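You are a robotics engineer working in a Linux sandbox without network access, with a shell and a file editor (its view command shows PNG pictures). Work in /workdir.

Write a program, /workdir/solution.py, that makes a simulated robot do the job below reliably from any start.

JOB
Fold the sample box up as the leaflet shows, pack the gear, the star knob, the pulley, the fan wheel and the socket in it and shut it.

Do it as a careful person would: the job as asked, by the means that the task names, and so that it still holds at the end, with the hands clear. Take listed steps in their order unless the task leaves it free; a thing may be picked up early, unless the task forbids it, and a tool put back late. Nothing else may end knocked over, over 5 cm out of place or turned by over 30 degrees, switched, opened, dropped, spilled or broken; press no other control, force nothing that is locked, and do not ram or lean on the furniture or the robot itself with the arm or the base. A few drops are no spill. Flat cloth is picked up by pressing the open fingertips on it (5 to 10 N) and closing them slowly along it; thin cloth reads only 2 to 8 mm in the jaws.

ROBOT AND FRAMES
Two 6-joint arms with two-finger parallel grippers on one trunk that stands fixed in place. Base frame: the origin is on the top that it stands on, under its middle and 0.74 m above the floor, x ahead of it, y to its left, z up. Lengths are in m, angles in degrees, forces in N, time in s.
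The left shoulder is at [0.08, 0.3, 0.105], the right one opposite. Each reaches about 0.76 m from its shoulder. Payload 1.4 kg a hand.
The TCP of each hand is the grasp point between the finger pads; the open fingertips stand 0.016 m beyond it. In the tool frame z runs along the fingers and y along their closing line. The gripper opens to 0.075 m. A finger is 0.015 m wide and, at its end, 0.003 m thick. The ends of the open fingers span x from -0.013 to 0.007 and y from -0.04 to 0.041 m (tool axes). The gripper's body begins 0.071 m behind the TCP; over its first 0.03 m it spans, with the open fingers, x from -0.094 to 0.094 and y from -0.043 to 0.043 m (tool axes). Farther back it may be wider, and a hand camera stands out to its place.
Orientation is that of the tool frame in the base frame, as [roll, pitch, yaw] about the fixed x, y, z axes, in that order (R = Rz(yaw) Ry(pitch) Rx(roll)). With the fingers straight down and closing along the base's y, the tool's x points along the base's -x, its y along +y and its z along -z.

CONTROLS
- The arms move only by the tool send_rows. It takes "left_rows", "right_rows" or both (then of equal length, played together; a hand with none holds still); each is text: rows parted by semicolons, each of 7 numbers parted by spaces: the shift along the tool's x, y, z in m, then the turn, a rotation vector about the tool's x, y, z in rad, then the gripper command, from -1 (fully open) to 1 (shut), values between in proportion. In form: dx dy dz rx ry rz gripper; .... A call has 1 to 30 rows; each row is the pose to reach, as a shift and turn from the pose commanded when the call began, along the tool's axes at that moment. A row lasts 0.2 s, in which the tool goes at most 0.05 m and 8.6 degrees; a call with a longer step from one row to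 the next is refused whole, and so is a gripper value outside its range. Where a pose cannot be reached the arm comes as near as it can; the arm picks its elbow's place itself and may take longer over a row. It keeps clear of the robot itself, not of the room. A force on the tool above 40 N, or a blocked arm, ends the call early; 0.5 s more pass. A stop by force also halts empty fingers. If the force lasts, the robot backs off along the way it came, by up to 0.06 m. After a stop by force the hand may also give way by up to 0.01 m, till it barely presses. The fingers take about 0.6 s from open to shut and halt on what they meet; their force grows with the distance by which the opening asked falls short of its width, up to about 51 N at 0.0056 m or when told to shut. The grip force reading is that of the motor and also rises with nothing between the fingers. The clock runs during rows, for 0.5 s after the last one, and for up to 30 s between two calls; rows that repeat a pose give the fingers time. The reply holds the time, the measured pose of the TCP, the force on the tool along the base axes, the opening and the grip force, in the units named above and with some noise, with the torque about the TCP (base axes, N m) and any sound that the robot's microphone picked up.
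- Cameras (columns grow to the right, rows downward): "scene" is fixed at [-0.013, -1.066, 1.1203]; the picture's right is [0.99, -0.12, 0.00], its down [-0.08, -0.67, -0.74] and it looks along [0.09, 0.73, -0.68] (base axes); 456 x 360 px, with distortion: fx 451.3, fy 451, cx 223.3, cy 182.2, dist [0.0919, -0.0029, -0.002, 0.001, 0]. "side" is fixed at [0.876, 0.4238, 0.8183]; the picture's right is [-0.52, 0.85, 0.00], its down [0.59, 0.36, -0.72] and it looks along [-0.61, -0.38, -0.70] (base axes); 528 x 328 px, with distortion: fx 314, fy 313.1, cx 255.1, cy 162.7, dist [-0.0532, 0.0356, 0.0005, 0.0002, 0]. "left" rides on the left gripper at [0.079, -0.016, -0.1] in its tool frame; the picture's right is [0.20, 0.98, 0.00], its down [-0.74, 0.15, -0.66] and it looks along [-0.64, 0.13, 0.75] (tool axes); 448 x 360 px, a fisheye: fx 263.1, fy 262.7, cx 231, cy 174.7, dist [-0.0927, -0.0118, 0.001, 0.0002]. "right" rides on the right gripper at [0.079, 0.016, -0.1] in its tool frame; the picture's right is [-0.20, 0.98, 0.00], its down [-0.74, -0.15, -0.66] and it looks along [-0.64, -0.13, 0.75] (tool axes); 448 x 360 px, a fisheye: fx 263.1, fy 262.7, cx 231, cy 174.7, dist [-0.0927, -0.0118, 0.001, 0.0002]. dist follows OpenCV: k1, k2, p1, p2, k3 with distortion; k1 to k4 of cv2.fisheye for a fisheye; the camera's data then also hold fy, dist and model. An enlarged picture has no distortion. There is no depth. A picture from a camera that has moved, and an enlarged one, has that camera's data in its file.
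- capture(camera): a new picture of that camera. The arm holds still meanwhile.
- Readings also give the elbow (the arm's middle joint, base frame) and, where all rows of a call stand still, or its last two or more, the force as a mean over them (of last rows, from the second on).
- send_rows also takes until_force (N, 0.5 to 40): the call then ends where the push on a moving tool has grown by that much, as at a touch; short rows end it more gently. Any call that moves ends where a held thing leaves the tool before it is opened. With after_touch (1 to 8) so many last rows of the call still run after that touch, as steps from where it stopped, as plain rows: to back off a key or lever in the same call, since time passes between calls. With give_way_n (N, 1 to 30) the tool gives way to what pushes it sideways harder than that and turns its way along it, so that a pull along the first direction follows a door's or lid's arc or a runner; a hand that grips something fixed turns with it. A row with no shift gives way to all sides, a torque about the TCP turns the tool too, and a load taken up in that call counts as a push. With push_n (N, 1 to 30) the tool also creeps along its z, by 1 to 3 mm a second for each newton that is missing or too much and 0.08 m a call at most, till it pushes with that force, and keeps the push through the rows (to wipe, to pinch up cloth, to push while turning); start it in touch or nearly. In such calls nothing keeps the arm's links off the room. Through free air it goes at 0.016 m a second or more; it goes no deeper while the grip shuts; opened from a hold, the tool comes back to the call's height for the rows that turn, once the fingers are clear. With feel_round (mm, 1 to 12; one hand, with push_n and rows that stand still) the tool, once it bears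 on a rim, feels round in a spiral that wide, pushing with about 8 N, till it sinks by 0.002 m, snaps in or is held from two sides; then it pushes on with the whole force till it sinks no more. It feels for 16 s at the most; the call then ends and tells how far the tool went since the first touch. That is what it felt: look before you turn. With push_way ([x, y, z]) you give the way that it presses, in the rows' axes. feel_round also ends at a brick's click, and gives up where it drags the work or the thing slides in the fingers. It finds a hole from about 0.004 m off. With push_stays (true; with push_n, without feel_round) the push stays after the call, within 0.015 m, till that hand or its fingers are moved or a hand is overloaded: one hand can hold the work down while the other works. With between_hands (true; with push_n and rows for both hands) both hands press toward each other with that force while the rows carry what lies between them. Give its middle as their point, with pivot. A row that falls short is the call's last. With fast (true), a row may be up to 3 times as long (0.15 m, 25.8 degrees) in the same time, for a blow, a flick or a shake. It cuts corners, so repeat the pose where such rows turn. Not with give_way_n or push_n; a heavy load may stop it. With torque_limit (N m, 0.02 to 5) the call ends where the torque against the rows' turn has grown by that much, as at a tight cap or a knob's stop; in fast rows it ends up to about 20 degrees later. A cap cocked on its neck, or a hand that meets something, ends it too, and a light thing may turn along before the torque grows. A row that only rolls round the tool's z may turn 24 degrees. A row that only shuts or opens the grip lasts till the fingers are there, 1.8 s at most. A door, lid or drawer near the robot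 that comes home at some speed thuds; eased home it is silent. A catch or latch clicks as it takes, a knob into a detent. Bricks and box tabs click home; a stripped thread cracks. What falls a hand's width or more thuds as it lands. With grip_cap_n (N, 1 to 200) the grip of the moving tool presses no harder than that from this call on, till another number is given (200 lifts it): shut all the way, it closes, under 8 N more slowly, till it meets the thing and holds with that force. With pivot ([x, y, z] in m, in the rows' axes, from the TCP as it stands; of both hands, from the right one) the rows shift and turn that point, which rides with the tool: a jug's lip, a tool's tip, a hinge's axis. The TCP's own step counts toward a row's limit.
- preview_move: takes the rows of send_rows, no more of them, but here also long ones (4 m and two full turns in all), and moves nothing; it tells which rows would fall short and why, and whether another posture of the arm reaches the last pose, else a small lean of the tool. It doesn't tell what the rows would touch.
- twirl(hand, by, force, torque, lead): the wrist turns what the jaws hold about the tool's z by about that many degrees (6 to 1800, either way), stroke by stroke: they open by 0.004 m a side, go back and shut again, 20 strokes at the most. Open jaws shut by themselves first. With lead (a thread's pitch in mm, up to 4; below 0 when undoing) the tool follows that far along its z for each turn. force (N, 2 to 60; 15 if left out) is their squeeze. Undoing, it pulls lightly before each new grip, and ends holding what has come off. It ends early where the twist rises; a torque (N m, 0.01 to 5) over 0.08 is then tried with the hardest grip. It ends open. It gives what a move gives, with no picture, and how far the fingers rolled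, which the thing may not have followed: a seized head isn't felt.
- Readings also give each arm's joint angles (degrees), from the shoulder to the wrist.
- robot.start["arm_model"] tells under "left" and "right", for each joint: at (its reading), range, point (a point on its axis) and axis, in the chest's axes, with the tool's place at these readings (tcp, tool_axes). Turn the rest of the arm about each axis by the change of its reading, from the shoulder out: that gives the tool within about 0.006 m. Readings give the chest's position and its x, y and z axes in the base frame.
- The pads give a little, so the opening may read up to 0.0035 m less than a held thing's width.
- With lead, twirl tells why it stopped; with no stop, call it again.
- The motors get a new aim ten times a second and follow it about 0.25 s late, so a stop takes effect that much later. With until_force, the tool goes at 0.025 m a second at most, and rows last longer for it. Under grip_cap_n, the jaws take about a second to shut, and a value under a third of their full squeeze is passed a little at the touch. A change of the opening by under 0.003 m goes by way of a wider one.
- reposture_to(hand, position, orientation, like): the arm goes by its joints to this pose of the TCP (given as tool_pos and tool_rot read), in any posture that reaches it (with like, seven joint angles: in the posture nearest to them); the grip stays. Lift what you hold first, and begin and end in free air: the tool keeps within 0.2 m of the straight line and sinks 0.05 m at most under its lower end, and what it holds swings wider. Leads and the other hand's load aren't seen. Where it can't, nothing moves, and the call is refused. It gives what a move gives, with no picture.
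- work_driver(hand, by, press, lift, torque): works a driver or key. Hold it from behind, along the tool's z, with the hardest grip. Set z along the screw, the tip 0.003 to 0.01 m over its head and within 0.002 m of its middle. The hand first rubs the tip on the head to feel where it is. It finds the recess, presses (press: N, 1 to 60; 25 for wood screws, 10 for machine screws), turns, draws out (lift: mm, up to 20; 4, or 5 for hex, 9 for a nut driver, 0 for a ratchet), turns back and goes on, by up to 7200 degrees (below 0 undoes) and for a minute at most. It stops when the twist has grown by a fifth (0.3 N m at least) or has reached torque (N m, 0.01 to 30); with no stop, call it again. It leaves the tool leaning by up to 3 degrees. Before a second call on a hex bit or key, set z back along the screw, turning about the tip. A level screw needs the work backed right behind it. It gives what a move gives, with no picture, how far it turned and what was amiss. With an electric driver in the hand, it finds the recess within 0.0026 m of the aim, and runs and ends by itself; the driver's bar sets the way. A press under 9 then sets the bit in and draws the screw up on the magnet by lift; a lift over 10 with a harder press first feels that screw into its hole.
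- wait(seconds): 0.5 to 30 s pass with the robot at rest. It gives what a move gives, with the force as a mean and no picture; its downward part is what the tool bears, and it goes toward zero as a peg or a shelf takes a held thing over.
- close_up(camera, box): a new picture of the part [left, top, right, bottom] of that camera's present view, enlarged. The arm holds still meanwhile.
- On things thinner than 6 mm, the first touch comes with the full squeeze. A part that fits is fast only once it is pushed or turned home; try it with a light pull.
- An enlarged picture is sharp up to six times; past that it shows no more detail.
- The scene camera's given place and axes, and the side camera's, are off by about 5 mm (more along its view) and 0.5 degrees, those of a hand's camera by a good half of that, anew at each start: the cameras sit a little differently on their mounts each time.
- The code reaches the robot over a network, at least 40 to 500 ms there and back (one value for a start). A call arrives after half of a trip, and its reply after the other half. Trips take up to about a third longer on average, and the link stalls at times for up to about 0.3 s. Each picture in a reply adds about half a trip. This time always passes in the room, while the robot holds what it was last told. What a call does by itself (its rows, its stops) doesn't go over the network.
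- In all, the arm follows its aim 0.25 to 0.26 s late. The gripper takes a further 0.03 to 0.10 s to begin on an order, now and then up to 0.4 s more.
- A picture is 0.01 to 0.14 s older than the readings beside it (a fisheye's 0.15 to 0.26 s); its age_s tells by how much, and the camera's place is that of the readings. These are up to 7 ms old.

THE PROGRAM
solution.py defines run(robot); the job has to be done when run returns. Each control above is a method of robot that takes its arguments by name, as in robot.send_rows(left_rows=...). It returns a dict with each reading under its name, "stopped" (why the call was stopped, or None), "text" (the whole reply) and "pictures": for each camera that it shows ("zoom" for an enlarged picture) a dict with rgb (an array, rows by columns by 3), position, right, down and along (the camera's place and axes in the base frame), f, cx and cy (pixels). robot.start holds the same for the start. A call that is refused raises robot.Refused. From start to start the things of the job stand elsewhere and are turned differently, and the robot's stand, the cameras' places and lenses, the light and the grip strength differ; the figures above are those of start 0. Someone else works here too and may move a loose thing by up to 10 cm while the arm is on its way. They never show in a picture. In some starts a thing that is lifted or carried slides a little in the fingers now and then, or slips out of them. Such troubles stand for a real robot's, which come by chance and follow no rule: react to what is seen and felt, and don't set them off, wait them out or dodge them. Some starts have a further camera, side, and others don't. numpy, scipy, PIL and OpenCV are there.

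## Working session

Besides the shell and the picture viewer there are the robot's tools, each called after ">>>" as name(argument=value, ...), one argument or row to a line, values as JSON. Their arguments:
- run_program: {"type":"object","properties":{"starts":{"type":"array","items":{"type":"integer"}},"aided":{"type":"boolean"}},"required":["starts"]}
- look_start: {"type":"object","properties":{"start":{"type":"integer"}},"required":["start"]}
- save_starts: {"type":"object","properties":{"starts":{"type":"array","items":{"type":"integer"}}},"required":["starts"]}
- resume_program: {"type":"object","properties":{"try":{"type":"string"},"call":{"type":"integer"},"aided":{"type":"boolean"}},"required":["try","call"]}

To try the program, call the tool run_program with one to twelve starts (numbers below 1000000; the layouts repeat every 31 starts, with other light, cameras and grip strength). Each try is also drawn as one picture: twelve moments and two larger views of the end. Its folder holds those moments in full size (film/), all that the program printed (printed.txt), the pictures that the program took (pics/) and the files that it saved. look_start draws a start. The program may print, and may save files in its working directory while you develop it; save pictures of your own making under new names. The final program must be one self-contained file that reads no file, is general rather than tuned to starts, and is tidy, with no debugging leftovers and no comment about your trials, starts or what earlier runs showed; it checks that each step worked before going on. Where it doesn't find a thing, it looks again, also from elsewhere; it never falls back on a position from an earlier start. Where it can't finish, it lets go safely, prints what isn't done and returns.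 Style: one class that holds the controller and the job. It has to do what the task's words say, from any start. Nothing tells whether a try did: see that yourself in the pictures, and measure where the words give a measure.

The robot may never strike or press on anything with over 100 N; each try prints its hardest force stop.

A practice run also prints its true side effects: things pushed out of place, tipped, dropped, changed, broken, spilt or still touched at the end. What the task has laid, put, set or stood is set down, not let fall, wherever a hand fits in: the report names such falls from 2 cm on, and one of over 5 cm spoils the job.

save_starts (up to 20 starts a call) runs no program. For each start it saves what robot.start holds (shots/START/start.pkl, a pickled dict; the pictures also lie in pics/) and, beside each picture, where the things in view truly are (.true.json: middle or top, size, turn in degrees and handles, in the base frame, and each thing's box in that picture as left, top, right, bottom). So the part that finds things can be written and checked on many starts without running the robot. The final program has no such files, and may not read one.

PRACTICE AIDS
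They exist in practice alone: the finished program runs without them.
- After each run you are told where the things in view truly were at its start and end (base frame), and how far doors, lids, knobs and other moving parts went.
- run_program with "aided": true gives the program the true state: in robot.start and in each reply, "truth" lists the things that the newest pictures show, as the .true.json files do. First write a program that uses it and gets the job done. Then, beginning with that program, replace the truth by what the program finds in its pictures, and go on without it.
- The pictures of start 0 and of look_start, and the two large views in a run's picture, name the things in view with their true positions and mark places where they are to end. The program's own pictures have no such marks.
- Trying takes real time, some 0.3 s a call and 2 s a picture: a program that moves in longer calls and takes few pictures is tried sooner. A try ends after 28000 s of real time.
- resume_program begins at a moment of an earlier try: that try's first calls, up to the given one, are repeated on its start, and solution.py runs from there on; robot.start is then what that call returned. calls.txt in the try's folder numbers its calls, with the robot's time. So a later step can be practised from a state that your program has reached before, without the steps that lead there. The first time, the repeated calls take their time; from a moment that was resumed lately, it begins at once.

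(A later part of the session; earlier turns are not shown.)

```bash
cd /workdir; sh mk.sh; wc -l src/*.py core.py; cat mk.sh; cat mock.py | head -80
```

```text
   348 src/a_geo.py
   326 src/b_see.py
   367 src/c_ctl.py
   201 src/d_look.py
   373 src/e_fold.py
    83 src/f_pack.py
   164 src/g_job.py
  1862 core.py
  3724 total
cd /workdir; cat src/[a-z]_*.py > core.py
from devbot import *
from scipy.spatial.transform import Rotation as Ro
class Refused(Exception): pass
class Mock:
    Refused=Refused
    def __init__(s,start):
        s.start=pickle.load(open(f'/workdir/shots/{start}/start.pkl','rb'));s.r={k:v for k,v in s.start.items() if k.startswith(('left','right','time'))};s.r.update(stopped=None,text='',heard='click, click',left_grasp_force=10,right_grasp_force=10);s.calls=0
    def send_rows(s,**a):
        s.calls+=1
        for h in HANDS:
            if h+'_rows' not in a: continue
            T0=pose(Ro.from_euler('xyz',s.r[h+'_tool_rot'],degrees=True).as_matrix(),s.r[h+'_tool_pos']);P=np.eye(4);rows=[np.array(r.split(),float) for r in a[h+'_rows'].split(';')];assert len(rows)<=30
            for r in rows:
                T=nudge(r[:6]);d,w=apart(P,T);P=T
                if d>.05 or w>8.6: raise Refused(f'step {d} {w}')
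            T=T0@T;s.r[h+'_tool_pos']=list(T[:3,3]);s.r[h+'_tool_rot']=list(Ro.from_matrix(T[:3,:3]).as_euler('xyz',degrees=True))
            cap=s.__dict__[h]=a.get('grip_cap_n',s.__dict__.get(h,200))
            s.r[h+'_width']=(1-r[6])*.0375 if r[6]<1 else {11:.068,13:.068,25:.002,CARRY_GRIP:.038}.get(cap,0)
        s.r['time']+=.2*len(rows)+.8;return dict(s.r)
    def wait(s,seconds): s.r['time']+=seconds;return dict(s.r)
class MockDev(Dev):
    pics=0;quiet=False
    def look(s,*a,**k): MockDev.pics+=3
    def note(s,txt,hand=None):
        if txt.startswith('station'): print('   ',txt)
    def snap(s): pass
    def save(s): print('end t %.0f calls %d pics %d cpu %.0f'%(s.robot.r['time'],s.robot.calls,MockDev.pics,time.process_time()-s.c0))
    def shoot(s,*a): MockDev.pics+=1
    def spot_part(s,*a): return True
def truth0(start):
    tr={}
    for c in('scene','side','left','right'):
        f=f'/workdir/shots/{start}/pics/000_{c}.true.json'
        if os.path.exists(f): tr.update({t['name']:t for t in json.load(open(f))['things']})
    return tr
def setup(b,start):
    tr=truth0(start);b.box=true_box(tr,b.folds)[0]
    b.outward,b.edge={23:(heading(0),379.),30:(heading(0),475.)}.get(start,(heading(-45),325.))
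    b.parts={k:Part(np.r_[np.array(t['centre'][:2])*1e3,8],t['yaw']) for k,t in tr.items() if k in SPOTS}
    t=tr.get('sample board') or dict(centre=np.mean([tr[k]['centre'] for k in SPOTS if k!='socket']+[tr['socket']['centre']]*2,0),yaw=tr['gear']['yaw']);b.board=np.float32(apply(flat_pose(*np.array(t['centre'][:2])*1e3,t['yaw']),[(85,125,0),(-85,125,0),(-85,-125,0),(85,-125,0)])[:,:2])
if __name__=='__main__':
    for st in map(int,sys.argv[1:]):
        m=Mock(st);b=MockDev(m);setup(b,st);print('START',st,b.box[:2,3],'%.0f'%bearing(b.box[:,0]));MockDev.pics=0;b.go()
```

```bash
cd /workdir; cat src/g_job.py
```

```text
    # ------------------------------------------------------------ the job

    def inside(self, box, x=0, y=0):
        """How far a point of the box is from the table's edge; below 0 it overhangs."""
        return self.edge - self.outward @ apply(box, (x, y, 0))

    def overhanging(self, y, places):
        """Those places along the box's front at which a finger has room under the card, from y outward."""
        return [x for x in places if max(self.inside(self.box, x + side, y) for side in (-8, 8)) < 9]

    def edge_stations(self, depth):
        """Poses in which the box overhangs from a depth before its middle on: first square to the table's edge, then askew."""
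        along, stations = cross(Z, self.outward), []
        for skew, x in ((0, 0), (-55, 0), (55, 0), (-45, 0), (45, 0), (-60, 45), (60, 45), (-75, 45), (75, 45)):
            middle = self.outward * (self.edge - depth * cos(skew) - (x - 8) * abs(sin(skew))) + along * (along @ WORK_MIDDLE)
            stations += [flat_pose(*(middle + along * shift)[:2], bearing(along) + skew) for shift in sorted(range(-150, 151, 30), key=abs)]
        return stations

    def table_stations(self, yaws):
        """Poses with the tray on the table."""
        shifts = sorted(product(range(-60, 61, 30), range(-90, 31, 30)), key=np.linalg.norm)
        stations = [flat_pose(*(WORK_MIDDLE[:2] + (10, -15) + shift), yaw) for shift, yaw in product(shifts, yaws)]
        return [box for box in stations if self.inside(box) > 68]

    def board_gap(self, goal):
        """How near the card comes to the board on its way to a pose."""
        poses = panel_poses({**self.folds, 'floor': 0.0})
        dots = np.vstack([apply(poses[name], DOTS[name][::3]) for name in PANELS])
        points = np.vstack([apply(blend(self.box, goal, t), dots[dots[:, 2] < 35]) for t in (0.25, 0.5, 0.75, 1)])[:, :2]
        outward = unit(self.board + np.roll(self.board, 1, 0) - 2 * self.board.mean(0))
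        return (points @ outward.T - (self.board * outward).sum(1)).max(1).min()

    def rehearse(self, station, tasks):
        """How many of the tasks could be done at a station, and the least merit of the plans for that."""
        trial, merits, count = copy(self), [1.0], 0
        trial.folds, trial.holder = dict(self.folds), None
        try:
            if station is not self.box:
                merits.append(self.board_gap(station) / 15)
                if min(merits) > 0:
                    merits.append(next(trial.slide(station)).merit + 0.2)
                trial.box, trial.folds['floor'], trial.parts = station, 0.0, self.parts_with_box_at(station)
            for task in tasks:
                while min(merits) > 0 and not task.done(trial):
                    plan = next(task.step(trial))
                    merits.append(plan.merit + 0.3)
                    if plan.result.items() <= trial.folds.items():
                        break
                    trial.folds.update(plan.result)
                count += min(merits) > 0
        except Trouble:
            pass
        return count, min(merit for merit in merits if merit > 0)

    def parts_with_box_at(self, box):
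        return {name: part._replace(place=apply(box @ inv(self.box), part.place)) if self.packed(name) else part
                for name, part in self.parts.items()}

    def best_station(self, stations, tasks):
        best, best_score = None, (0, np.inf)
        for rank, station in enumerate(stations):
            if best_score > (len(tasks), max(0.4, 0.6 - rank / 25)):
                break
            score = self.rehearse(station, tasks)
            self.note(f'station {station[:2, 3]} {bearing(station[:, 0]):.0f} does {score[0]} merit {score[1]:.2f}')
            if score > best_score:
                best, best_score = station, score
        if best is None:
            raise Trouble('no place was found to work at')
        return best

    def perform(self, step):
        """Does one step and looks at what came of it, also when it is cut short."""
        plan = next(step)
        self.take_up(plan)
        before = {name: self.folds[name] for name in plan.result}
        others = [{**before, **mishap} for mishap in plan.mishaps] or [
            {name: angle * most / max(plan.result.values()) for name, angle in plan.result.items()} for most in range(0, 112, 3)]
        try:
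            next(step, None)
        except Trouble:
            self.back_off()
            self.look([before] + others)
            raise
        self.folds.update(plan.result)
        self.look([] if self.locked >= set(plan.result) else [plan.result, before] + others)

    def work_through(self, tasks, stations=lambda: [], suits=lambda: True):
        """Does tasks in turn, each till it is seen to be done, first moving the box to where they can be done."""
        settled = False
        for k, task in enumerate(tasks):
            for attempt in range(7):
                if task.done(self):
                    break
                self.whim = 0.06 * max(0, attempt - 1)
                try:
                    if not (settled and suits()) and stations():
                        station = self.best_station(([self.box] if suits() else []) + stations(), tasks[k:])
                        if station is not self.box:
                            self.perform(self.slide(station))
                        settled = True
                    if suits():
                        self.perform(task.step(self))
                except Trouble as trouble:
                    print(f'{task.what}: {trouble}')
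                    settled = False
                    self.back_off()
                    self.with_both(self.park)
            if not task.done(self):
                raise Trouble(f'could not {task.what}')
            self.mark(task.what)

    def stages(self):
        """The job in the leaflet's order: tasks, the stations to do them at, and whether the box's pose suits them."""
        def lift(name):
            return Task(f'lift the {name}', lambda job: job.prise(name), lambda job: job.folds[name] >= LIFTED)

        def fold(name, top, seconds, least):
            return Task(f'fold the {name}', lambda job: job.stand_up(name, top, seconds), lambda job: job.folds[name] >= least)

        def ear(name, top, least):
            return Task(f'fold the {name}', lambda job: job.fold_ear(name, top), lambda job: job.folds[name] >= least)

        def pack(name):
            return Task(f'pack the {name}', lambda job: job.pack(name), lambda job: job.packed(name))

        def at_edge(depth, leeway):
            ends = [self.inside(self.box, x, -depth) for x in (-45, 45)]
            return min(ends) < leeway and max(ends) > -leeway and self.outward @ self.box[:3, 1] < 0

        def on_table():
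            return self.folds['floor'] < 5 and self.inside(self.box) > 55

        near, far = sorted(('left side', 'right side'), key=lambda name: np.linalg.norm(apply(self.box, PANELS[name].hinge)))
        wings = ('left lid wing', 'right lid wing')
        front = [ear('right front ear', 135, 64), ear('left front ear', 135, 64),
                 Task('crease the inner wall', BoxPacker.crease_front, lambda job: job.folds['wall top'] > 35),
                 Task('raise the front wall', BoxPacker.raise_front, lambda job: job.folds['front wall'] > 32),
                 Task('roll the inner wall home', BoxPacker.roll_front, lambda job: 'inner wall' in job.locked)]
        back = Task('fold the back wall', BoxPacker.fold_back, lambda job: job.folds['back wall'] > 25)
        shut = Task('shut the lid', BoxPacker.shut_lid, lambda job: job.folds['back wall'] + job.folds['lid'] > 172 and job.folds['lid flap'] > 75)
        return [([fold(far, 147, 12, 78)],),
                ([fold(near, 147, 12, 78)], lambda: self.edge_stations(101)),
                (front, lambda: self.edge_stations(101), lambda: at_edge(101, 7)),
                ([ear('left back ear', 145, 72), ear('right back ear', 145, 72), back] + [lift(name) for name in (*wings, 'lid flap')]
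                 + [fold(name, 162, 3, 84) for name in wings] + [fold('lid flap', 102, 1, 42)],
                 lambda: self.edge_stations(12), lambda: self.folds['floor'] > 25 or at_edge(15, 20)),
                ([pack(name) for name in SPOTS], lambda: self.table_stations((0, 40, 80, 180, 140)), on_table),
                ([shut], lambda: self.table_stations((0, -15, 15, 180)), on_table)]

    def do_job(self):
        try:
            self.survey()
            for stage in self.stages():
                self.work_through(*stage)
        except Trouble as trouble:
            print(f'Not finished: {trouble}.')
        self.back_off()
        self.with_both(self.park)


def run(robot):
    BoxPacker(robot).do_job()
```

```bash
cd /workdir; (timeout 560 python3 mock.py 23 0 > /tmp/m1.txt 2>&1 &) ; timeout 560 python3 mock.py 30 7 > /tmp/m2.txt 2>&1; sleep 5; grep -v "does 0" /tmp/m1.txt | tail -80; echo ------; grep -v "does 0" /tmp/m2.txt | tail -80
```

```text
    station [310 -25] 0 does 1 merit 1.00
  plan bw l lf m0.90: l (-1, 15, 0) | r (-1, 0, 0) [0.0 -72]
  holder r z 27.8 lean 39 F [0.2 -0.2 -0.8]
== MARK 285 shut the lid t=765 cpu=67
DONE
end t 770 calls 277 pics 220 cpu 67
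DONE after shut the lid
START 0 [187 -5.8] 45
  plan rs m1.00: l (-1, 0, 28) 
  plan rs rfe rbe m1.00: l (-1, 12, 0, 0) | r (180, 15, 95) [-40 -30]
  holder r z -11.0 lean 10 F [-1.5 0.8 -0.2]
== MARK 23 fold the right side t=63 cpu=0
    station [187 -5.8] 45 does 1 merit 0.39
    station [303 -13.4] 45 does 1 merit 0.96
  plan  m0.90: l ('right side', -30, -1, 0) 
  plan ls m0.66: r (1, 0, 22) 
  plan ls lfe lbe m0.88: r (-1, 24, 0, 0) | l (0, 0, 0) [40 30]
  holder l z -9.3 lean 0 F [0.1 -0.1 0.2]
== MARK 55 fold the left side t=150 cpu=2
    station [303 -13.4] 45 does 5 merit 0.90
  plan rfe m0.60: l (180, 0.5, 18, -15) | r (225, 15, 95) [-45 35]
  holder r z -10.5 lean 12 F [-1.5 0.8 -0.2]
== MARK 63 fold the right front ear t=176 cpu=6
  plan lfe m1.00: r (60, 0.5, 28, 0) | l (180, 15, -95) [45 55]
  holder l z -13.5 lean 9 F [0.1 -0.1 0.2]
== MARK 71 fold the left front ear t=208 cpu=6
  plan wt iw m0.80: r (-1, 30, 0) | l (180, 30, -95) [0.0 50]
  holder l z -24.5 lean 21 F [0.1 -0.1 0.2]
== MARK 78 crease the inner wall t=230 cpu=7
  plan fw m0.80: r (-1, 30, 0) | l (0, 0, -50) [0.0 50]
  holder l z -8.6 lean 2 F [0.1 -0.1 0.2]
== MARK 86 raise the front wall t=252 cpu=7
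  plan ls rs lfe rfe fw wt iw m0.80: r (-1, 30, 0) | l (180, 30, -50) [0.0 50]
  holder l z -19.2 lean 22 F [0.1 -0.1 0.2]
== MARK 107 roll the inner wall home t=296 cpu=8
    station [366 -76] 45 does 9 merit 0.65
  plan  m1.00: r ('left side', 0, 1, 0) 
  plan lbe m0.88: r (300, 1, 28, 0) | l (135, 30, 50) [50 180]
  holder l z -14.3 lean 24 F [0.1 -0.1 0.2]
== MARK 123 fold the left back ear t=346 cpu=13
  plan rbe m0.35: l (60, 0, 28, -15) | r (180, 30, 95) [-50 105]
  holder r z -23.7 lean 21 F [-1.5 0.8 -0.2]
== MARK 130 fold the right back ear t=369 cpu=14
  plan f bw m0.72: r (62, -1, 42, 0) | l (180, 44, -95) [0.0 110]
  holder l z -38.2 lean 32 F [0.1 -0.1 0.2]
== MARK 141 fold the back wall t=405 cpu=14
  plan llw m1.00: l (1, 0, 28) 
== MARK 155 lift the left lid wing t=437 cpu=14
  plan rlw m1.00: l (-1, 0, 28) 
== MARK 168 lift the right lid wing t=465 cpu=14
  plan lf m0.81: l (-1, 0, 28) 
== MARK 181 lift the lid flap t=494 cpu=14
  plan llw m0.39: r (1, 2, 18, 22) | l (135, 30, 50) [40 225]
  holder l z -12.4 lean 24 F [0.1 -0.1 0.2]
== MARK 191 fold the left lid wing t=520 cpu=15
  plan rlw m1.00: l (-1, 12, 0, 0) | r (135, 15, 50) [-40 225]
  holder r z -12.4 lean 11 F [-1.5 0.8 -0.2]
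== MARK 203 fold the right lid wing t=553 cpu=16
  plan lf m1.00: l (1, 12, 0, 0) | r (225, 15, 0) [0.0 155]
  holder r z -10.5 lean 12 F [-1.5 0.8 -0.2]
== MARK 214 fold the lid flap t=583 cpu=16
    station [310 -25] 0 does 5 merit 1.00
  plan  m0.85: r ('front wall', 0, 1, -15) 
  plan  m1.20: l (np.float64(188.0), 12) 
== MARK 231 pack the gear t=625 cpu=17
  plan  m1.20: l (np.float64(188.0), 12) 
== MARK 239 pack the star knob t=643 cpu=17
  plan  m0.98: l (np.float64(-112.0), 0) 
== MARK 247 pack the pulley t=660 cpu=17
  plan  m0.99: l (np.float64(168.0), 24) 
== MARK 255 pack the fan wheel t=679 cpu=18
  plan  m1.23: l (np.float64(138.0), 12) 
== MARK 263 pack the socket t=697 cpu=18
    station [310 -25] 0 does 1 merit 1.00
  plan bw l lf m0.90: l (-1, 15, 0) | r (-1, 0, 0) [0.0 -72]
  holder r z 27.8 lean 39 F [-1.5 0.8 -0.2]
== MARK 287 shut the lid t=749 cpu=18
DONE
end t 754 calls 279 pics 220 cpu 18
DONE after shut the lid
------
  plan bw l lf m0.90: r (1, -15, 0) | l (1, 0, 0) [0.0 -72]
  holder l z 25.8 lean 39 F [-0.9 -0.3 -0.2]
== MARK 309 shut the lid t=812 cpu=65
DONE
end t 818 calls 301 pics 238 cpu 65
DONE after shut the lid
START 7 [188 28] 40
  plan rs m1.00: l (-1, 0, 28) 
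  plan rs rfe rbe m0.97: l (-1, 12, 0, 0) | r (135, 15, 50) [-40 -30]
  holder r z -9.0 lean 11 F [-0.7 0.1 -0.6]
== MARK 23 fold the right side t=63 cpu=1
    station [303 -13.4] 45 does 1 merit 0.96
  plan  m0.90: l ('right side', -30, -1, 0) 
  plan ls m0.66: r (1, 0, 22) 
  plan ls lfe lbe m0.88: r (-1, 24, 0, 0) | l (0, 0, 0) [40 30]
  holder l z -9.3 lean 0 F [-1.3 0.3 0.0]
== MARK 55 fold the left side t=148 cpu=2
    station [303 -13.4] 45 does 5 merit 0.90
  plan rfe m0.60: l (180, 0.5, 18, -15) | r (225, 15, 95) [-45 35]
  holder r z -10.5 lean 12 F [-0.7 0.1 -0.6]
== MARK 63 fold the right front ear t=174 cpu=5
  plan lfe m1.00: r (60, 0.5, 28, 0) | l (180, 15, -95) [45 55]
  holder l z -13.5 lean 9 F [-1.3 0.3 0.0]
== MARK 71 fold the left front ear t=206 cpu=6
  plan wt iw m0.80: r (-1, 30, 0) | l (180, 30, -95) [0.0 50]
  holder l z -24.5 lean 21 F [-1.3 0.3 0.0]
== MARK 78 crease the inner wall t=228 cpu=7
  plan fw m0.80: r (-1, 30, 0) | l (0, 0, -50) [0.0 50]
  holder l z -8.6 lean 2 F [-1.3 0.3 0.0]
== MARK 86 raise the front wall t=250 cpu=7
  plan ls rs lfe rfe fw wt iw m0.80: r (-1, 30, 0) | l (180, 30, -50) [0.0 50]
  holder l z -19.2 lean 22 F [-1.3 0.3 0.0]
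== MARK 107 roll the inner wall home t=294 cpu=8
    station [366 -76] 45 does 9 merit 0.65
  plan  m1.00: r ('left side', 0, 1, 0) 
  plan lbe m0.88: r (300, 1, 28, 0) | l (135, 30, 50) [50 180]
  holder l z -14.2 lean 24 F [-1.3 0.3 0.0]
== MARK 123 fold the left back ear t=344 cpu=13
  plan rbe m0.35: l (60, 0, 28, -15) | r (180, 30, 95) [-50 105]
  holder r z -23.7 lean 21 F [-0.7 0.1 -0.6]
== MARK 130 fold the right back ear t=367 cpu=14
  plan f bw m0.72: r (62, -1, 42, 0) | l (180, 44, -95) [0.0 110]
  holder l z -38.2 lean 32 F [-1.3 0.3 0.0]
== MARK 141 fold the back wall t=403 cpu=14
  plan llw m1.00: l (1, 0, 28) 
== MARK 155 lift the left lid wing t=436 cpu=14
  plan rlw m1.00: l (-1, 0, 28) 
== MARK 168 lift the right lid wing t=463 cpu=14
  plan lf m0.81: l (-1, 0, 28) 
== MARK 181 lift the lid flap t=492 cpu=14
  plan llw m0.39: r (1, 2, 18, 22) | l (135, 30, 50) [40 225]
  holder l z -12.4 lean 24 F [-1.3 0.3 0.0]
== MARK 191 fold the left lid wing t=518 cpu=15
  plan rlw m1.00: l (-1, 12, 0, 0) | r (135, 15, 50) [-40 225]
  holder r z -12.4 lean 11 F [-0.7 0.1 -0.6]
== MARK 203 fold the right lid wing t=551 cpu=15
  plan lf m1.00: l (1, 12, 0, 0) | r (225, 15, 0) [0.0 155]
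  holder r z -10.5 lean 12 F [-0.7 0.1 -0.6]
== MARK 214 fold the lid flap t=581 cpu=16
    station [310 -25] 0 does 3 merit 0.23
    station [310 -25] 40 does 5 merit 1.00
  plan  m0.85: r ('front wall', 0, 1, -15) 
  plan  m1.16: l (np.float64(40.0), 12) 
== MARK 231 pack the gear t=623 cpu=17
  plan  m1.21: l (np.float64(-180.0), 12) 
== MARK 239 pack the star knob t=643 cpu=17
  plan  m0.99: l (np.float64(80.0), 24) 
== MARK 247 pack the pulley t=661 cpu=18
  plan  m0.99: l (np.float64(100.0), 24) 
== MARK 255 pack the fan wheel t=677 cpu=18
  plan  m1.07: l (np.float64(-180.0), 24) 
== MARK 263 pack the socket t=694 cpu=18
    station [310 -25] 0 does 1 merit 0.80
  plan  m0.60: r ('front wall', -30, 1, -30) 
  plan bw l lf m0.90: l (-1, 15, 0) | r (-1, 0, 0) [0.0 -72]
  holder r z 27.8 lean 39 F [-0.7 0.1 -0.6]
== MARK 293 shut the lid t=759 cpu=19
DONE
end t 764 calls 285 pics 226 cpu 19
DONE after shut the lid
```

```bash
cd /workdir; cat src/a_geo.py
```

```text
"""Fold a roll-end mailer box, pack five parts in it and shut it.

Lengths are in mm, angles in degrees (joint angles in rad), forces in N. A hand's pose is that of its
fingertips. The box frame lies under the middle of the box's floor, with y toward the lid and z up.
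"""
import re
from collections import namedtuple
from copy import copy
from itertools import product

import cv2
import numpy as np
from scipy.ndimage import gaussian_filter, map_coordinates, maximum_filter
from scipy.optimize import least_squares
from scipy.spatial.distance import cdist

X, Y, Z = np.eye(3)


# ---------------------------------------------------------------- poses

def unit(v):
    v = np.asarray(v, float)
    return v / np.linalg.norm(v, axis=-1, keepdims=True)


def cross(a, b):
    return np.array([a[1] * b[2] - a[2] * b[1], a[2] * b[0] - a[0] * b[2], a[0] * b[1] - a[1] * b[0]], float)


def sin(degrees):
    return np.sin(np.radians(degrees))


def cos(degrees):
    return np.cos(np.radians(degrees))


def heading(degrees):
    return np.array([cos(degrees), sin(degrees), 0.0])


def bearing(v):
    return np.degrees(np.arctan2(v[1], v[0]))


def leaning(toward, lean):
    """The direction that leans from straight down toward a bearing."""
    return heading(toward) * sin(lean) - Z * cos(lean)


def spin(axis, radians):
    """Rotation matrices about coordinate axis 0, 1 or 2."""
    i, j = (axis + 1) % 3, (axis + 2) % 3
    R = np.zeros(np.shape(radians) + (3, 3))
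    R[..., axis, axis] = 1
    R[..., i, i] = R[..., j, j] = np.cos(radians)
    R[..., j, i] = np.sin(radians)
    R[..., i, j] = -R[..., j, i]
    return R


def from_rotvec(v):
    return cv2.Rodrigues(np.array(v, float))[0]


def to_rotvec(R):
    return cv2.Rodrigues(np.array(R, float))[0].ravel()


def pose(R=np.eye(3), p=(0, 0, 0)):
    T = np.zeros(np.shape(R)[:-2] + (4, 4))
    T[..., :3, :3], T[..., :3, 3], T[..., 3, 3] = R, p, 1
    return T


def flat_pose(x, y, yaw):
    return pose(spin(2, np.radians(yaw)), (x, y, 0))


def nudge(v):
    """The pose made of a shift and a rotation vector."""
    return pose(from_rotvec(v[3:]), v[:3])


def tool(p, z=-Z, x=X):
    """A hand's pose: fingertips at p, fingers along z, the camera's side toward x."""
    z = unit(z)
    x = unit(x - z * (x @ z))
    return pose(np.array([x, cross(z, x), z]).T, p)


def ray(angle):
    """A direction in the box's long section: 0 is toward its front, 90 is up."""
    return Z * sin(angle) - Y * cos(angle)


def shifted(T, d):
    return pose(T[:3, :3], T[:3, 3] + d)


def apply(T, points):
    return np.asarray(points, float) @ T[:3, :3].T + T[:3, 3]


def blend(A, B, t):
    return pose(A[:3, :3] @ from_rotvec(t * to_rotvec(A[:3, :3].T @ B[:3, :3])), A[:3, 3] + t * (B[:3, 3] - A[:3, 3]))


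def apart(A, B):
    """Distance and angle between two poses."""
    return np.linalg.norm(A[:3, 3] - B[:3, 3]), np.degrees(np.linalg.norm(to_rotvec(A[:3, :3].T @ B[:3, :3])))


inv = np.linalg.inv


# ---------------------------------------------------------------- the arms

Arm = namedtuple('Arm', 'sign foot offsets')

HANDS = ('left', 'right')
OTHER = {'left': 'right', 'right': 'left'}
SIGN = {'left': 1, 'right': -1}
FOOT = {hand: np.array([60.0, 300.0 * sign, 0.0]) for hand, sign in SIGN.items()}
NOMINAL = {hand: Arm(sign, pose(p=FOOT[hand]), np.zeros(6)) for hand, sign in SIGN.items()}
FOOT_TILT = np.array([0, 0, 0, 0, np.radians(-0.85), 0])
LIMITS = np.radians([[-148, 173], [-38, 118], [26, 175], [-88, 88], [2, 178], [-118, 118]])
STIFFNESS = np.array([100, 270, 270, 20, 20, 15]) * 1000.0
SHOULDER = np.array([20, 0, 105.2])
UPPER_ARM, FOREARM, BEND, WRIST_LINK = 264.0, np.hypot(245, 60), np.arctan2(60, 245), 74.0
WRIST = np.array([-44.1, 0, -182.3])
FLIP = np.diag([-1.0, 1, -1])
TIP_TO_TCP = pose(p=(0, 0, -16))
OPEN = 75.0


def ball_row(link, first, last, count):
    return [(link, *ball) for ball in np.linspace(first, last, count)]


# Balls (link, x, y, z, radius) that cover upper arm, forearm, wrist and hand, without the fingers.
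BALLS = np.array(
    ball_row(0, (0, 0, 0, 45), (264, 0, 0, 45), 2) + ball_row(0, (50, 0, 0, 33), (215, 0, 0, 33), 5)
    + ball_row(1, (50, 0, 60, 44), (245, 0, 60, 46), 2) + ball_row(1, (90, 0, 60, 36), (210, 0, 60, 36), 4)
    + ball_row(1, (50, 0, 12, 41), (130, 0, 32, 41), 3)
    + [(2, 0, 0, 0, 42), (2, 42, 0, 0, 38), (2, 70, 0, 0, 41), (2, 42, 0, 42, 30)]
    + ball_row(3, (-44, 0, -150, 33), (-44, 0, -105, 33), 3) + [(3, -85, 0, -105, 20)]
    + [(3, x, y, -85, 18) for x in (-82, -56, -30, -6) for y in (-32, 0, 32)]
    + ball_row(3, (5, 0, -122, 9), (60, 0, -122, 9), 5) + [(3, 82, 0, -120, 22)])
RADII = BALLS[:, 4]
POST = np.array([(42 if z < 110 else 28) * heading(a) + z * Z for a in range(-90, 91, 60) for z in range(10, 300, 32)])
FIXED_BALLS = np.array([(0, 0, z, 45 if z < 50 else 22) for z in range(10, 800, 22)]
                       + [(*FOOT[hand][:2], z, 48) for hand in HANDS for z in (25, 65)])
FINGER_BALLS = np.array([(0, 1, -5, 8), (-5, 2, -16, 13), (-13, 4, -31, 20), (-20, 8, -52, 26), (-55, 12, -66, 22), (-12, 22, -80, 24)])
FINGER_OUTLINE = np.array([(-35.1, 0, -39), (-6.8, 0, 0), (6.5, 0, 0), (6.5, 2, 0), (7, 6.9, -30)])
FINGER_CORNERS = np.array([(x, y * side, z) for x, y, z in ((6, 2, 0), (-6, 2, 0), (7, 6.5, -30), (-34, 3, -30)) for side in (1, -1)])


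def link_poses(arm, q):
    """Poses of upper arm, forearm, wrist and fingertips for the motors' angles q (..., 6)."""
    q1, q2, q3, q4, q5, q6 = np.moveaxis(q + arm.offsets, -1, 0)
    swing = arm.foot[:3, :3] @ spin(2, -arm.sign * q1)

    def along(pitch, length):
        return (swing @ spin(1, pitch))[..., 2] * length

    shoulder = arm.foot[:3, 3] + swing @ SHOULDER
    elbow = shoulder + along(q2, UPPER_ARM)
    wrist = elbow + along(q2 + q3 - BEND, FOREARM) + along(q2 + q3 + q4, WRIST_LINK)
    pitched = swing @ spin(1, q2 + q3 + q4 - np.pi)
    R = pitched @ spin(0, arm.sign * (q5 - np.pi / 2)) @ spin(2, arm.sign * q6) @ FLIP
    return np.stack([pose(swing @ spin(1, q2 - np.pi / 2), shoulder), pose(swing @ spin(1, q2 + q3 - np.pi / 2), elbow),
                     pose(pitched, wrist), pose(R, wrist - R @ WRIST)], -3)


def forward(arm, q):
    return link_poses(arm, q)[..., 3, :, :]


def inverse(arm, T):
    """The motors' angles for fingertip poses T (..., 4, 4); out of reach, the elbow is straighter than its limit."""
    T = inv(arm.foot) @ T
    x, y, z = np.moveaxis(T[..., :3, :3] @ WRIST + T[..., :3, 3], -1, 0)
    swing = np.arctan2(y, x)
    M = spin(2, -swing) @ T[..., :3, :3] @ FLIP
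    pitch = (np.arctan2(M[..., 0, 2], M[..., 2, 2]) + 1.4 * np.pi) % (2 * np.pi) - 0.4 * np.pi
    out = np.hypot(x, y) - WRIST_LINK * np.sin(pitch) - SHOULDER[0]
    up = z - WRIST_LINK * np.cos(pitch) - SHOULDER[2]
    stretch = (out ** 2 + up ** 2 - UPPER_ARM ** 2 - FOREARM ** 2) / (2 * UPPER_ARM * FOREARM)
    elbow = np.arccos(np.clip(stretch, -1, 1))
    q2 = np.arctan2(out, up) - np.arctan2(FOREARM * np.sin(elbow), UPPER_ARM + FOREARM * np.cos(elbow))
    q3 = elbow + BEND
    return np.stack([-arm.sign * swing, q2, q3, pitch - q2 - q3,
                     np.pi / 2 - arm.sign * np.arcsin(np.clip(M[..., 1, 2], -1, 1)),
                     arm.sign * np.arctan2(M[..., 1, 0], M[..., 1, 1])], -1) - arm.offsets


def joint_room(q):
    return np.minimum(q - LIMITS[:, 0], LIMITS[:, 1] - q).min(-1)


def give(arm, q, force):
    """How far the soft joints give when the fingertips exert this force."""
    tips = forward(arm, q + np.vstack([np.zeros(6), 1e-4 * np.eye(6)]))[:, :3, 3]
    return (tips[1:] - tips[0]) @ force / 1e-4 / STIFFNESS


def ball_centres(arm, q):
    links = link_poses(arm, q)[..., BALLS[:, 0].astype(int), :3, :]
    return (links[..., :3] @ BALLS[:, 1:4, None])[..., 0] + links[..., 3]


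def bulk(arm, q):
    """An arm's balls, both where they truly are and where the robot's own guard takes them to be: (..., 2, balls, 3)."""
    return np.stack([ball_centres(model, q) for model in (arm, NOMINAL[HANDS[arm.sign < 0]])], -3)


def bulk_gap(many, others):
    """Least gap between each bulk in many and all the bulks in others."""
    gaps = []
    for mine, theirs in zip(np.moveaxis(many, -3, 0), np.moveaxis(others, -3, 0)):
        theirs = theirs.reshape(-1, 3)
        distance = cdist(mine.reshape(-1, 3), theirs) - np.tile(RADII, len(theirs) // len(RADII))
        gaps.append((distance.min(1).reshape(mine.shape[:-1]) - RADII).min(-1))
    return np.minimum(*gaps)


def own_gap(balls):
    """Least gap between an arm's hand and its upper arm, for each set of balls."""
    hand, upper = BALLS[:, 0] == 3, BALLS[:, 0] == 0
    distance = np.linalg.norm(balls[:, hand, None] - balls[:, None, upper], axis=-1)
    return (distance - RADII[hand, None] - RADII[upper]).min((1, 2))


def hand_gap(T, width, points):
    """Least gap between the points and the fingers and palm, for each pose in T (n, 4, 4)."""
    x, y, z = np.moveaxis((points - T[:, None, :3, 3]) @ T[:, :3, :3], -1, 0)
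    half = np.reshape(width, (-1, 1)) / 2
    y = np.abs(y) - half
    finger = [z, -z - 75, x - 7, (-x - np.interp(-z, [0, 50, 68], [7, 55, 97])) * 0.74,
              y - np.interp(-z, [0, 28, 50, 72], [2.5, 6.5, 17, 27]), -y - 9 * (half < 2)]
    palm = [z + 70, -z - 112, x - 9, -x - 100, y - np.maximum(30, 47 - half)]
    return np.minimum(np.max(finger, 0), np.max(palm, 0)).min(-1)


# ---------------------------------------------------------------- the box

CARD = 3.0
Panel = namedtuple('Panel', 'parent hinge out outline')


def panel(parent, hinge, out, outline, side=0):
    """A panel in the flat blank. With side -1 or 1 it is a left or right one, else outline is its right half."""
    if not side:
        outline = outline + [(-x, y) for x, y in outline[::-1]]
    mirror = np.array([side or 1, 1, 1])
    outline = np.array([(x, y, CARD / 2) for x, y in outline])[::side or 1]
    return Panel(parent, mirror * (*hinge, CARD / 2), mirror * (*out, 0.0), mirror * outline)


PANELS = {
    'floor': panel(None, (0, 76.5), (0, -1), [(86.5, -76.5), (86.5, 76.5)]),
    'front wall': panel('floor', (0, -76.5), (0, -1), [(86.5, -121.7), (86.5, -76.5)]),
    'wall top': panel('front wall', (0, -121.7), (0, -1), [(83.5, -128.4), (83.5, -121.7)]),
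    'inner wall': panel('wall top', (0, -128.4), (0, -1),
                        [(33, -170.5), (34, -173.5), (65, -173.5), (66, -170.5), (81.5, -170.5), (83.5, -128.4)]),
    'back wall': panel('floor', (0, 76.5), (0, 1), [(86.5, 76.5), (86.5, 121.6)]),
    'lid': panel('back wall', (0, 121.6), (0, 1), [(82, 121.6), (82, 264.5)]),
    'lid flap': panel('lid', (0, 264.5), (0, 1), [(78, 264.5), (65, 300.5)]),
}
for _name, _side in (('left', -1), ('right', 1)):
    PANELS[f'{_name} side'] = panel(
        'floor', (86.5, 0), (1, 0), [(86.5, -73.2), (132, -73.2), (132, 73.2), (86.5, 73.2)], _side)
    PANELS[f'{_name} front ear'] = panel(
        f'{_name} side', (110, -73.2), (0, -1),
        [(89.5, -73.2), (90, -131), (120, -131), (130.5, -112.5), (130.5, -73.2)], _side)
    PANELS[f'{_name} back ear'] = panel(
        f'{_name} side', (110, 73.2), (0, 1),
        [(130.5, 73.2), (130, 106.5), (119.5, 124.7), (89.5, 124.7), (89.5, 73.2)], _side)
    PANELS[f'{_name} lid wing'] = panel(
        'lid', (82, 204), (1, 0),
        [(82, 127), (92, 129.5), (101, 137), (110, 149.5), (118.5, 166.5), (118.5, 242), (82, 256.5)], _side)

FLAT = dict.fromkeys(PANELS, 0.0)
TRAY = ['left side', 'right side', 'left front ear', 'right front ear', 'front wall', 'wall top', 'inner wall']
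LIFTED = 12

# Where each part goes in the box.
SPOTS = {'gear': (-46, 33), 'star knob': (46, 33), 'pulley': (-46, -29), 'fan wheel': (46, -29), 'socket': (0, 2)}
PART_HEIGHT, BOARD_HEIGHT = 18.0, 8.0


def panel_poses(folds):
    """How each panel has moved from its place in the flat blank. The floor's angle is its tilt about its rear edge."""
    poses = {}
    for name, p in PANELS.items():
        R = from_rotvec(cross(p.out, Z) * np.radians(folds[name]))
        poses[name] = poses.get(p.parent, np.eye(4)) @ pose(R, p.hinge - R @ p.hinge)
    return poses


def reach_of(name):
    """How far a panel extends from its crease."""
    p = PANELS[name]
    return ((p.outline - p.hinge) @ p.out).max()


def family(name):
    """A panel and all that hang on it."""
    return [name] + [n for child, p in PANELS.items() if p.parent == name for n in family(child)]


def dots_on(outline):
    """Points all over a panel."""
    rim = [np.linspace(a, b, int(np.linalg.norm(b - a) / 9) + 1, endpoint=False)
           for a, b in zip(outline, np.roll(outline, -1, 0))]
    (x0, y0, _), (x1, y1, _) = outline.min(0), outline.max(0)
    inside = [(x, y, CARD / 2) for x, y in product(np.arange(x0, x1, 16), np.arange(y0, y1, 16))
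              if cv2.pointPolygonTest(outline[:, :2].astype(np.float32), (x, y), True) > 5]
    return np.vstack(rim + inside)


DOTS = {name: dots_on(p.outline) for name, p in PANELS.items()}


def lid_folds(back, lid, flap):
    return {'back wall': back, 'lid': lid, 'lid flap': flap}


def clears_front(folds):
    """Whether the lid flap ends above the front wall or inside it."""
    _, y, z = apply(panel_poses({**FLAT, **folds})['lid flap'], (0, 300.5, CARD / 2))
    return z > 46 or y > -69


AJAR = [folds for lid, flap in product(range(56, 96, 3), range(15, 112, 8)) if clears_front(folds := lid_folds(87, lid, flap))]


def crease_moment(name, angle):
    """The moment (N mm) with which a crease resists being folded this far for the first time."""
    stiffness = 68 if name.endswith('ear') else 210 if name.endswith('wing') else 130 if name.endswith('flap') else 250
    return stiffness * np.radians(0.4 * angle + 7)


def sprung_back(angle):
    """Where a panel comes to rest after it was folded this far."""
    return 0.62 * (angle - 12)
```

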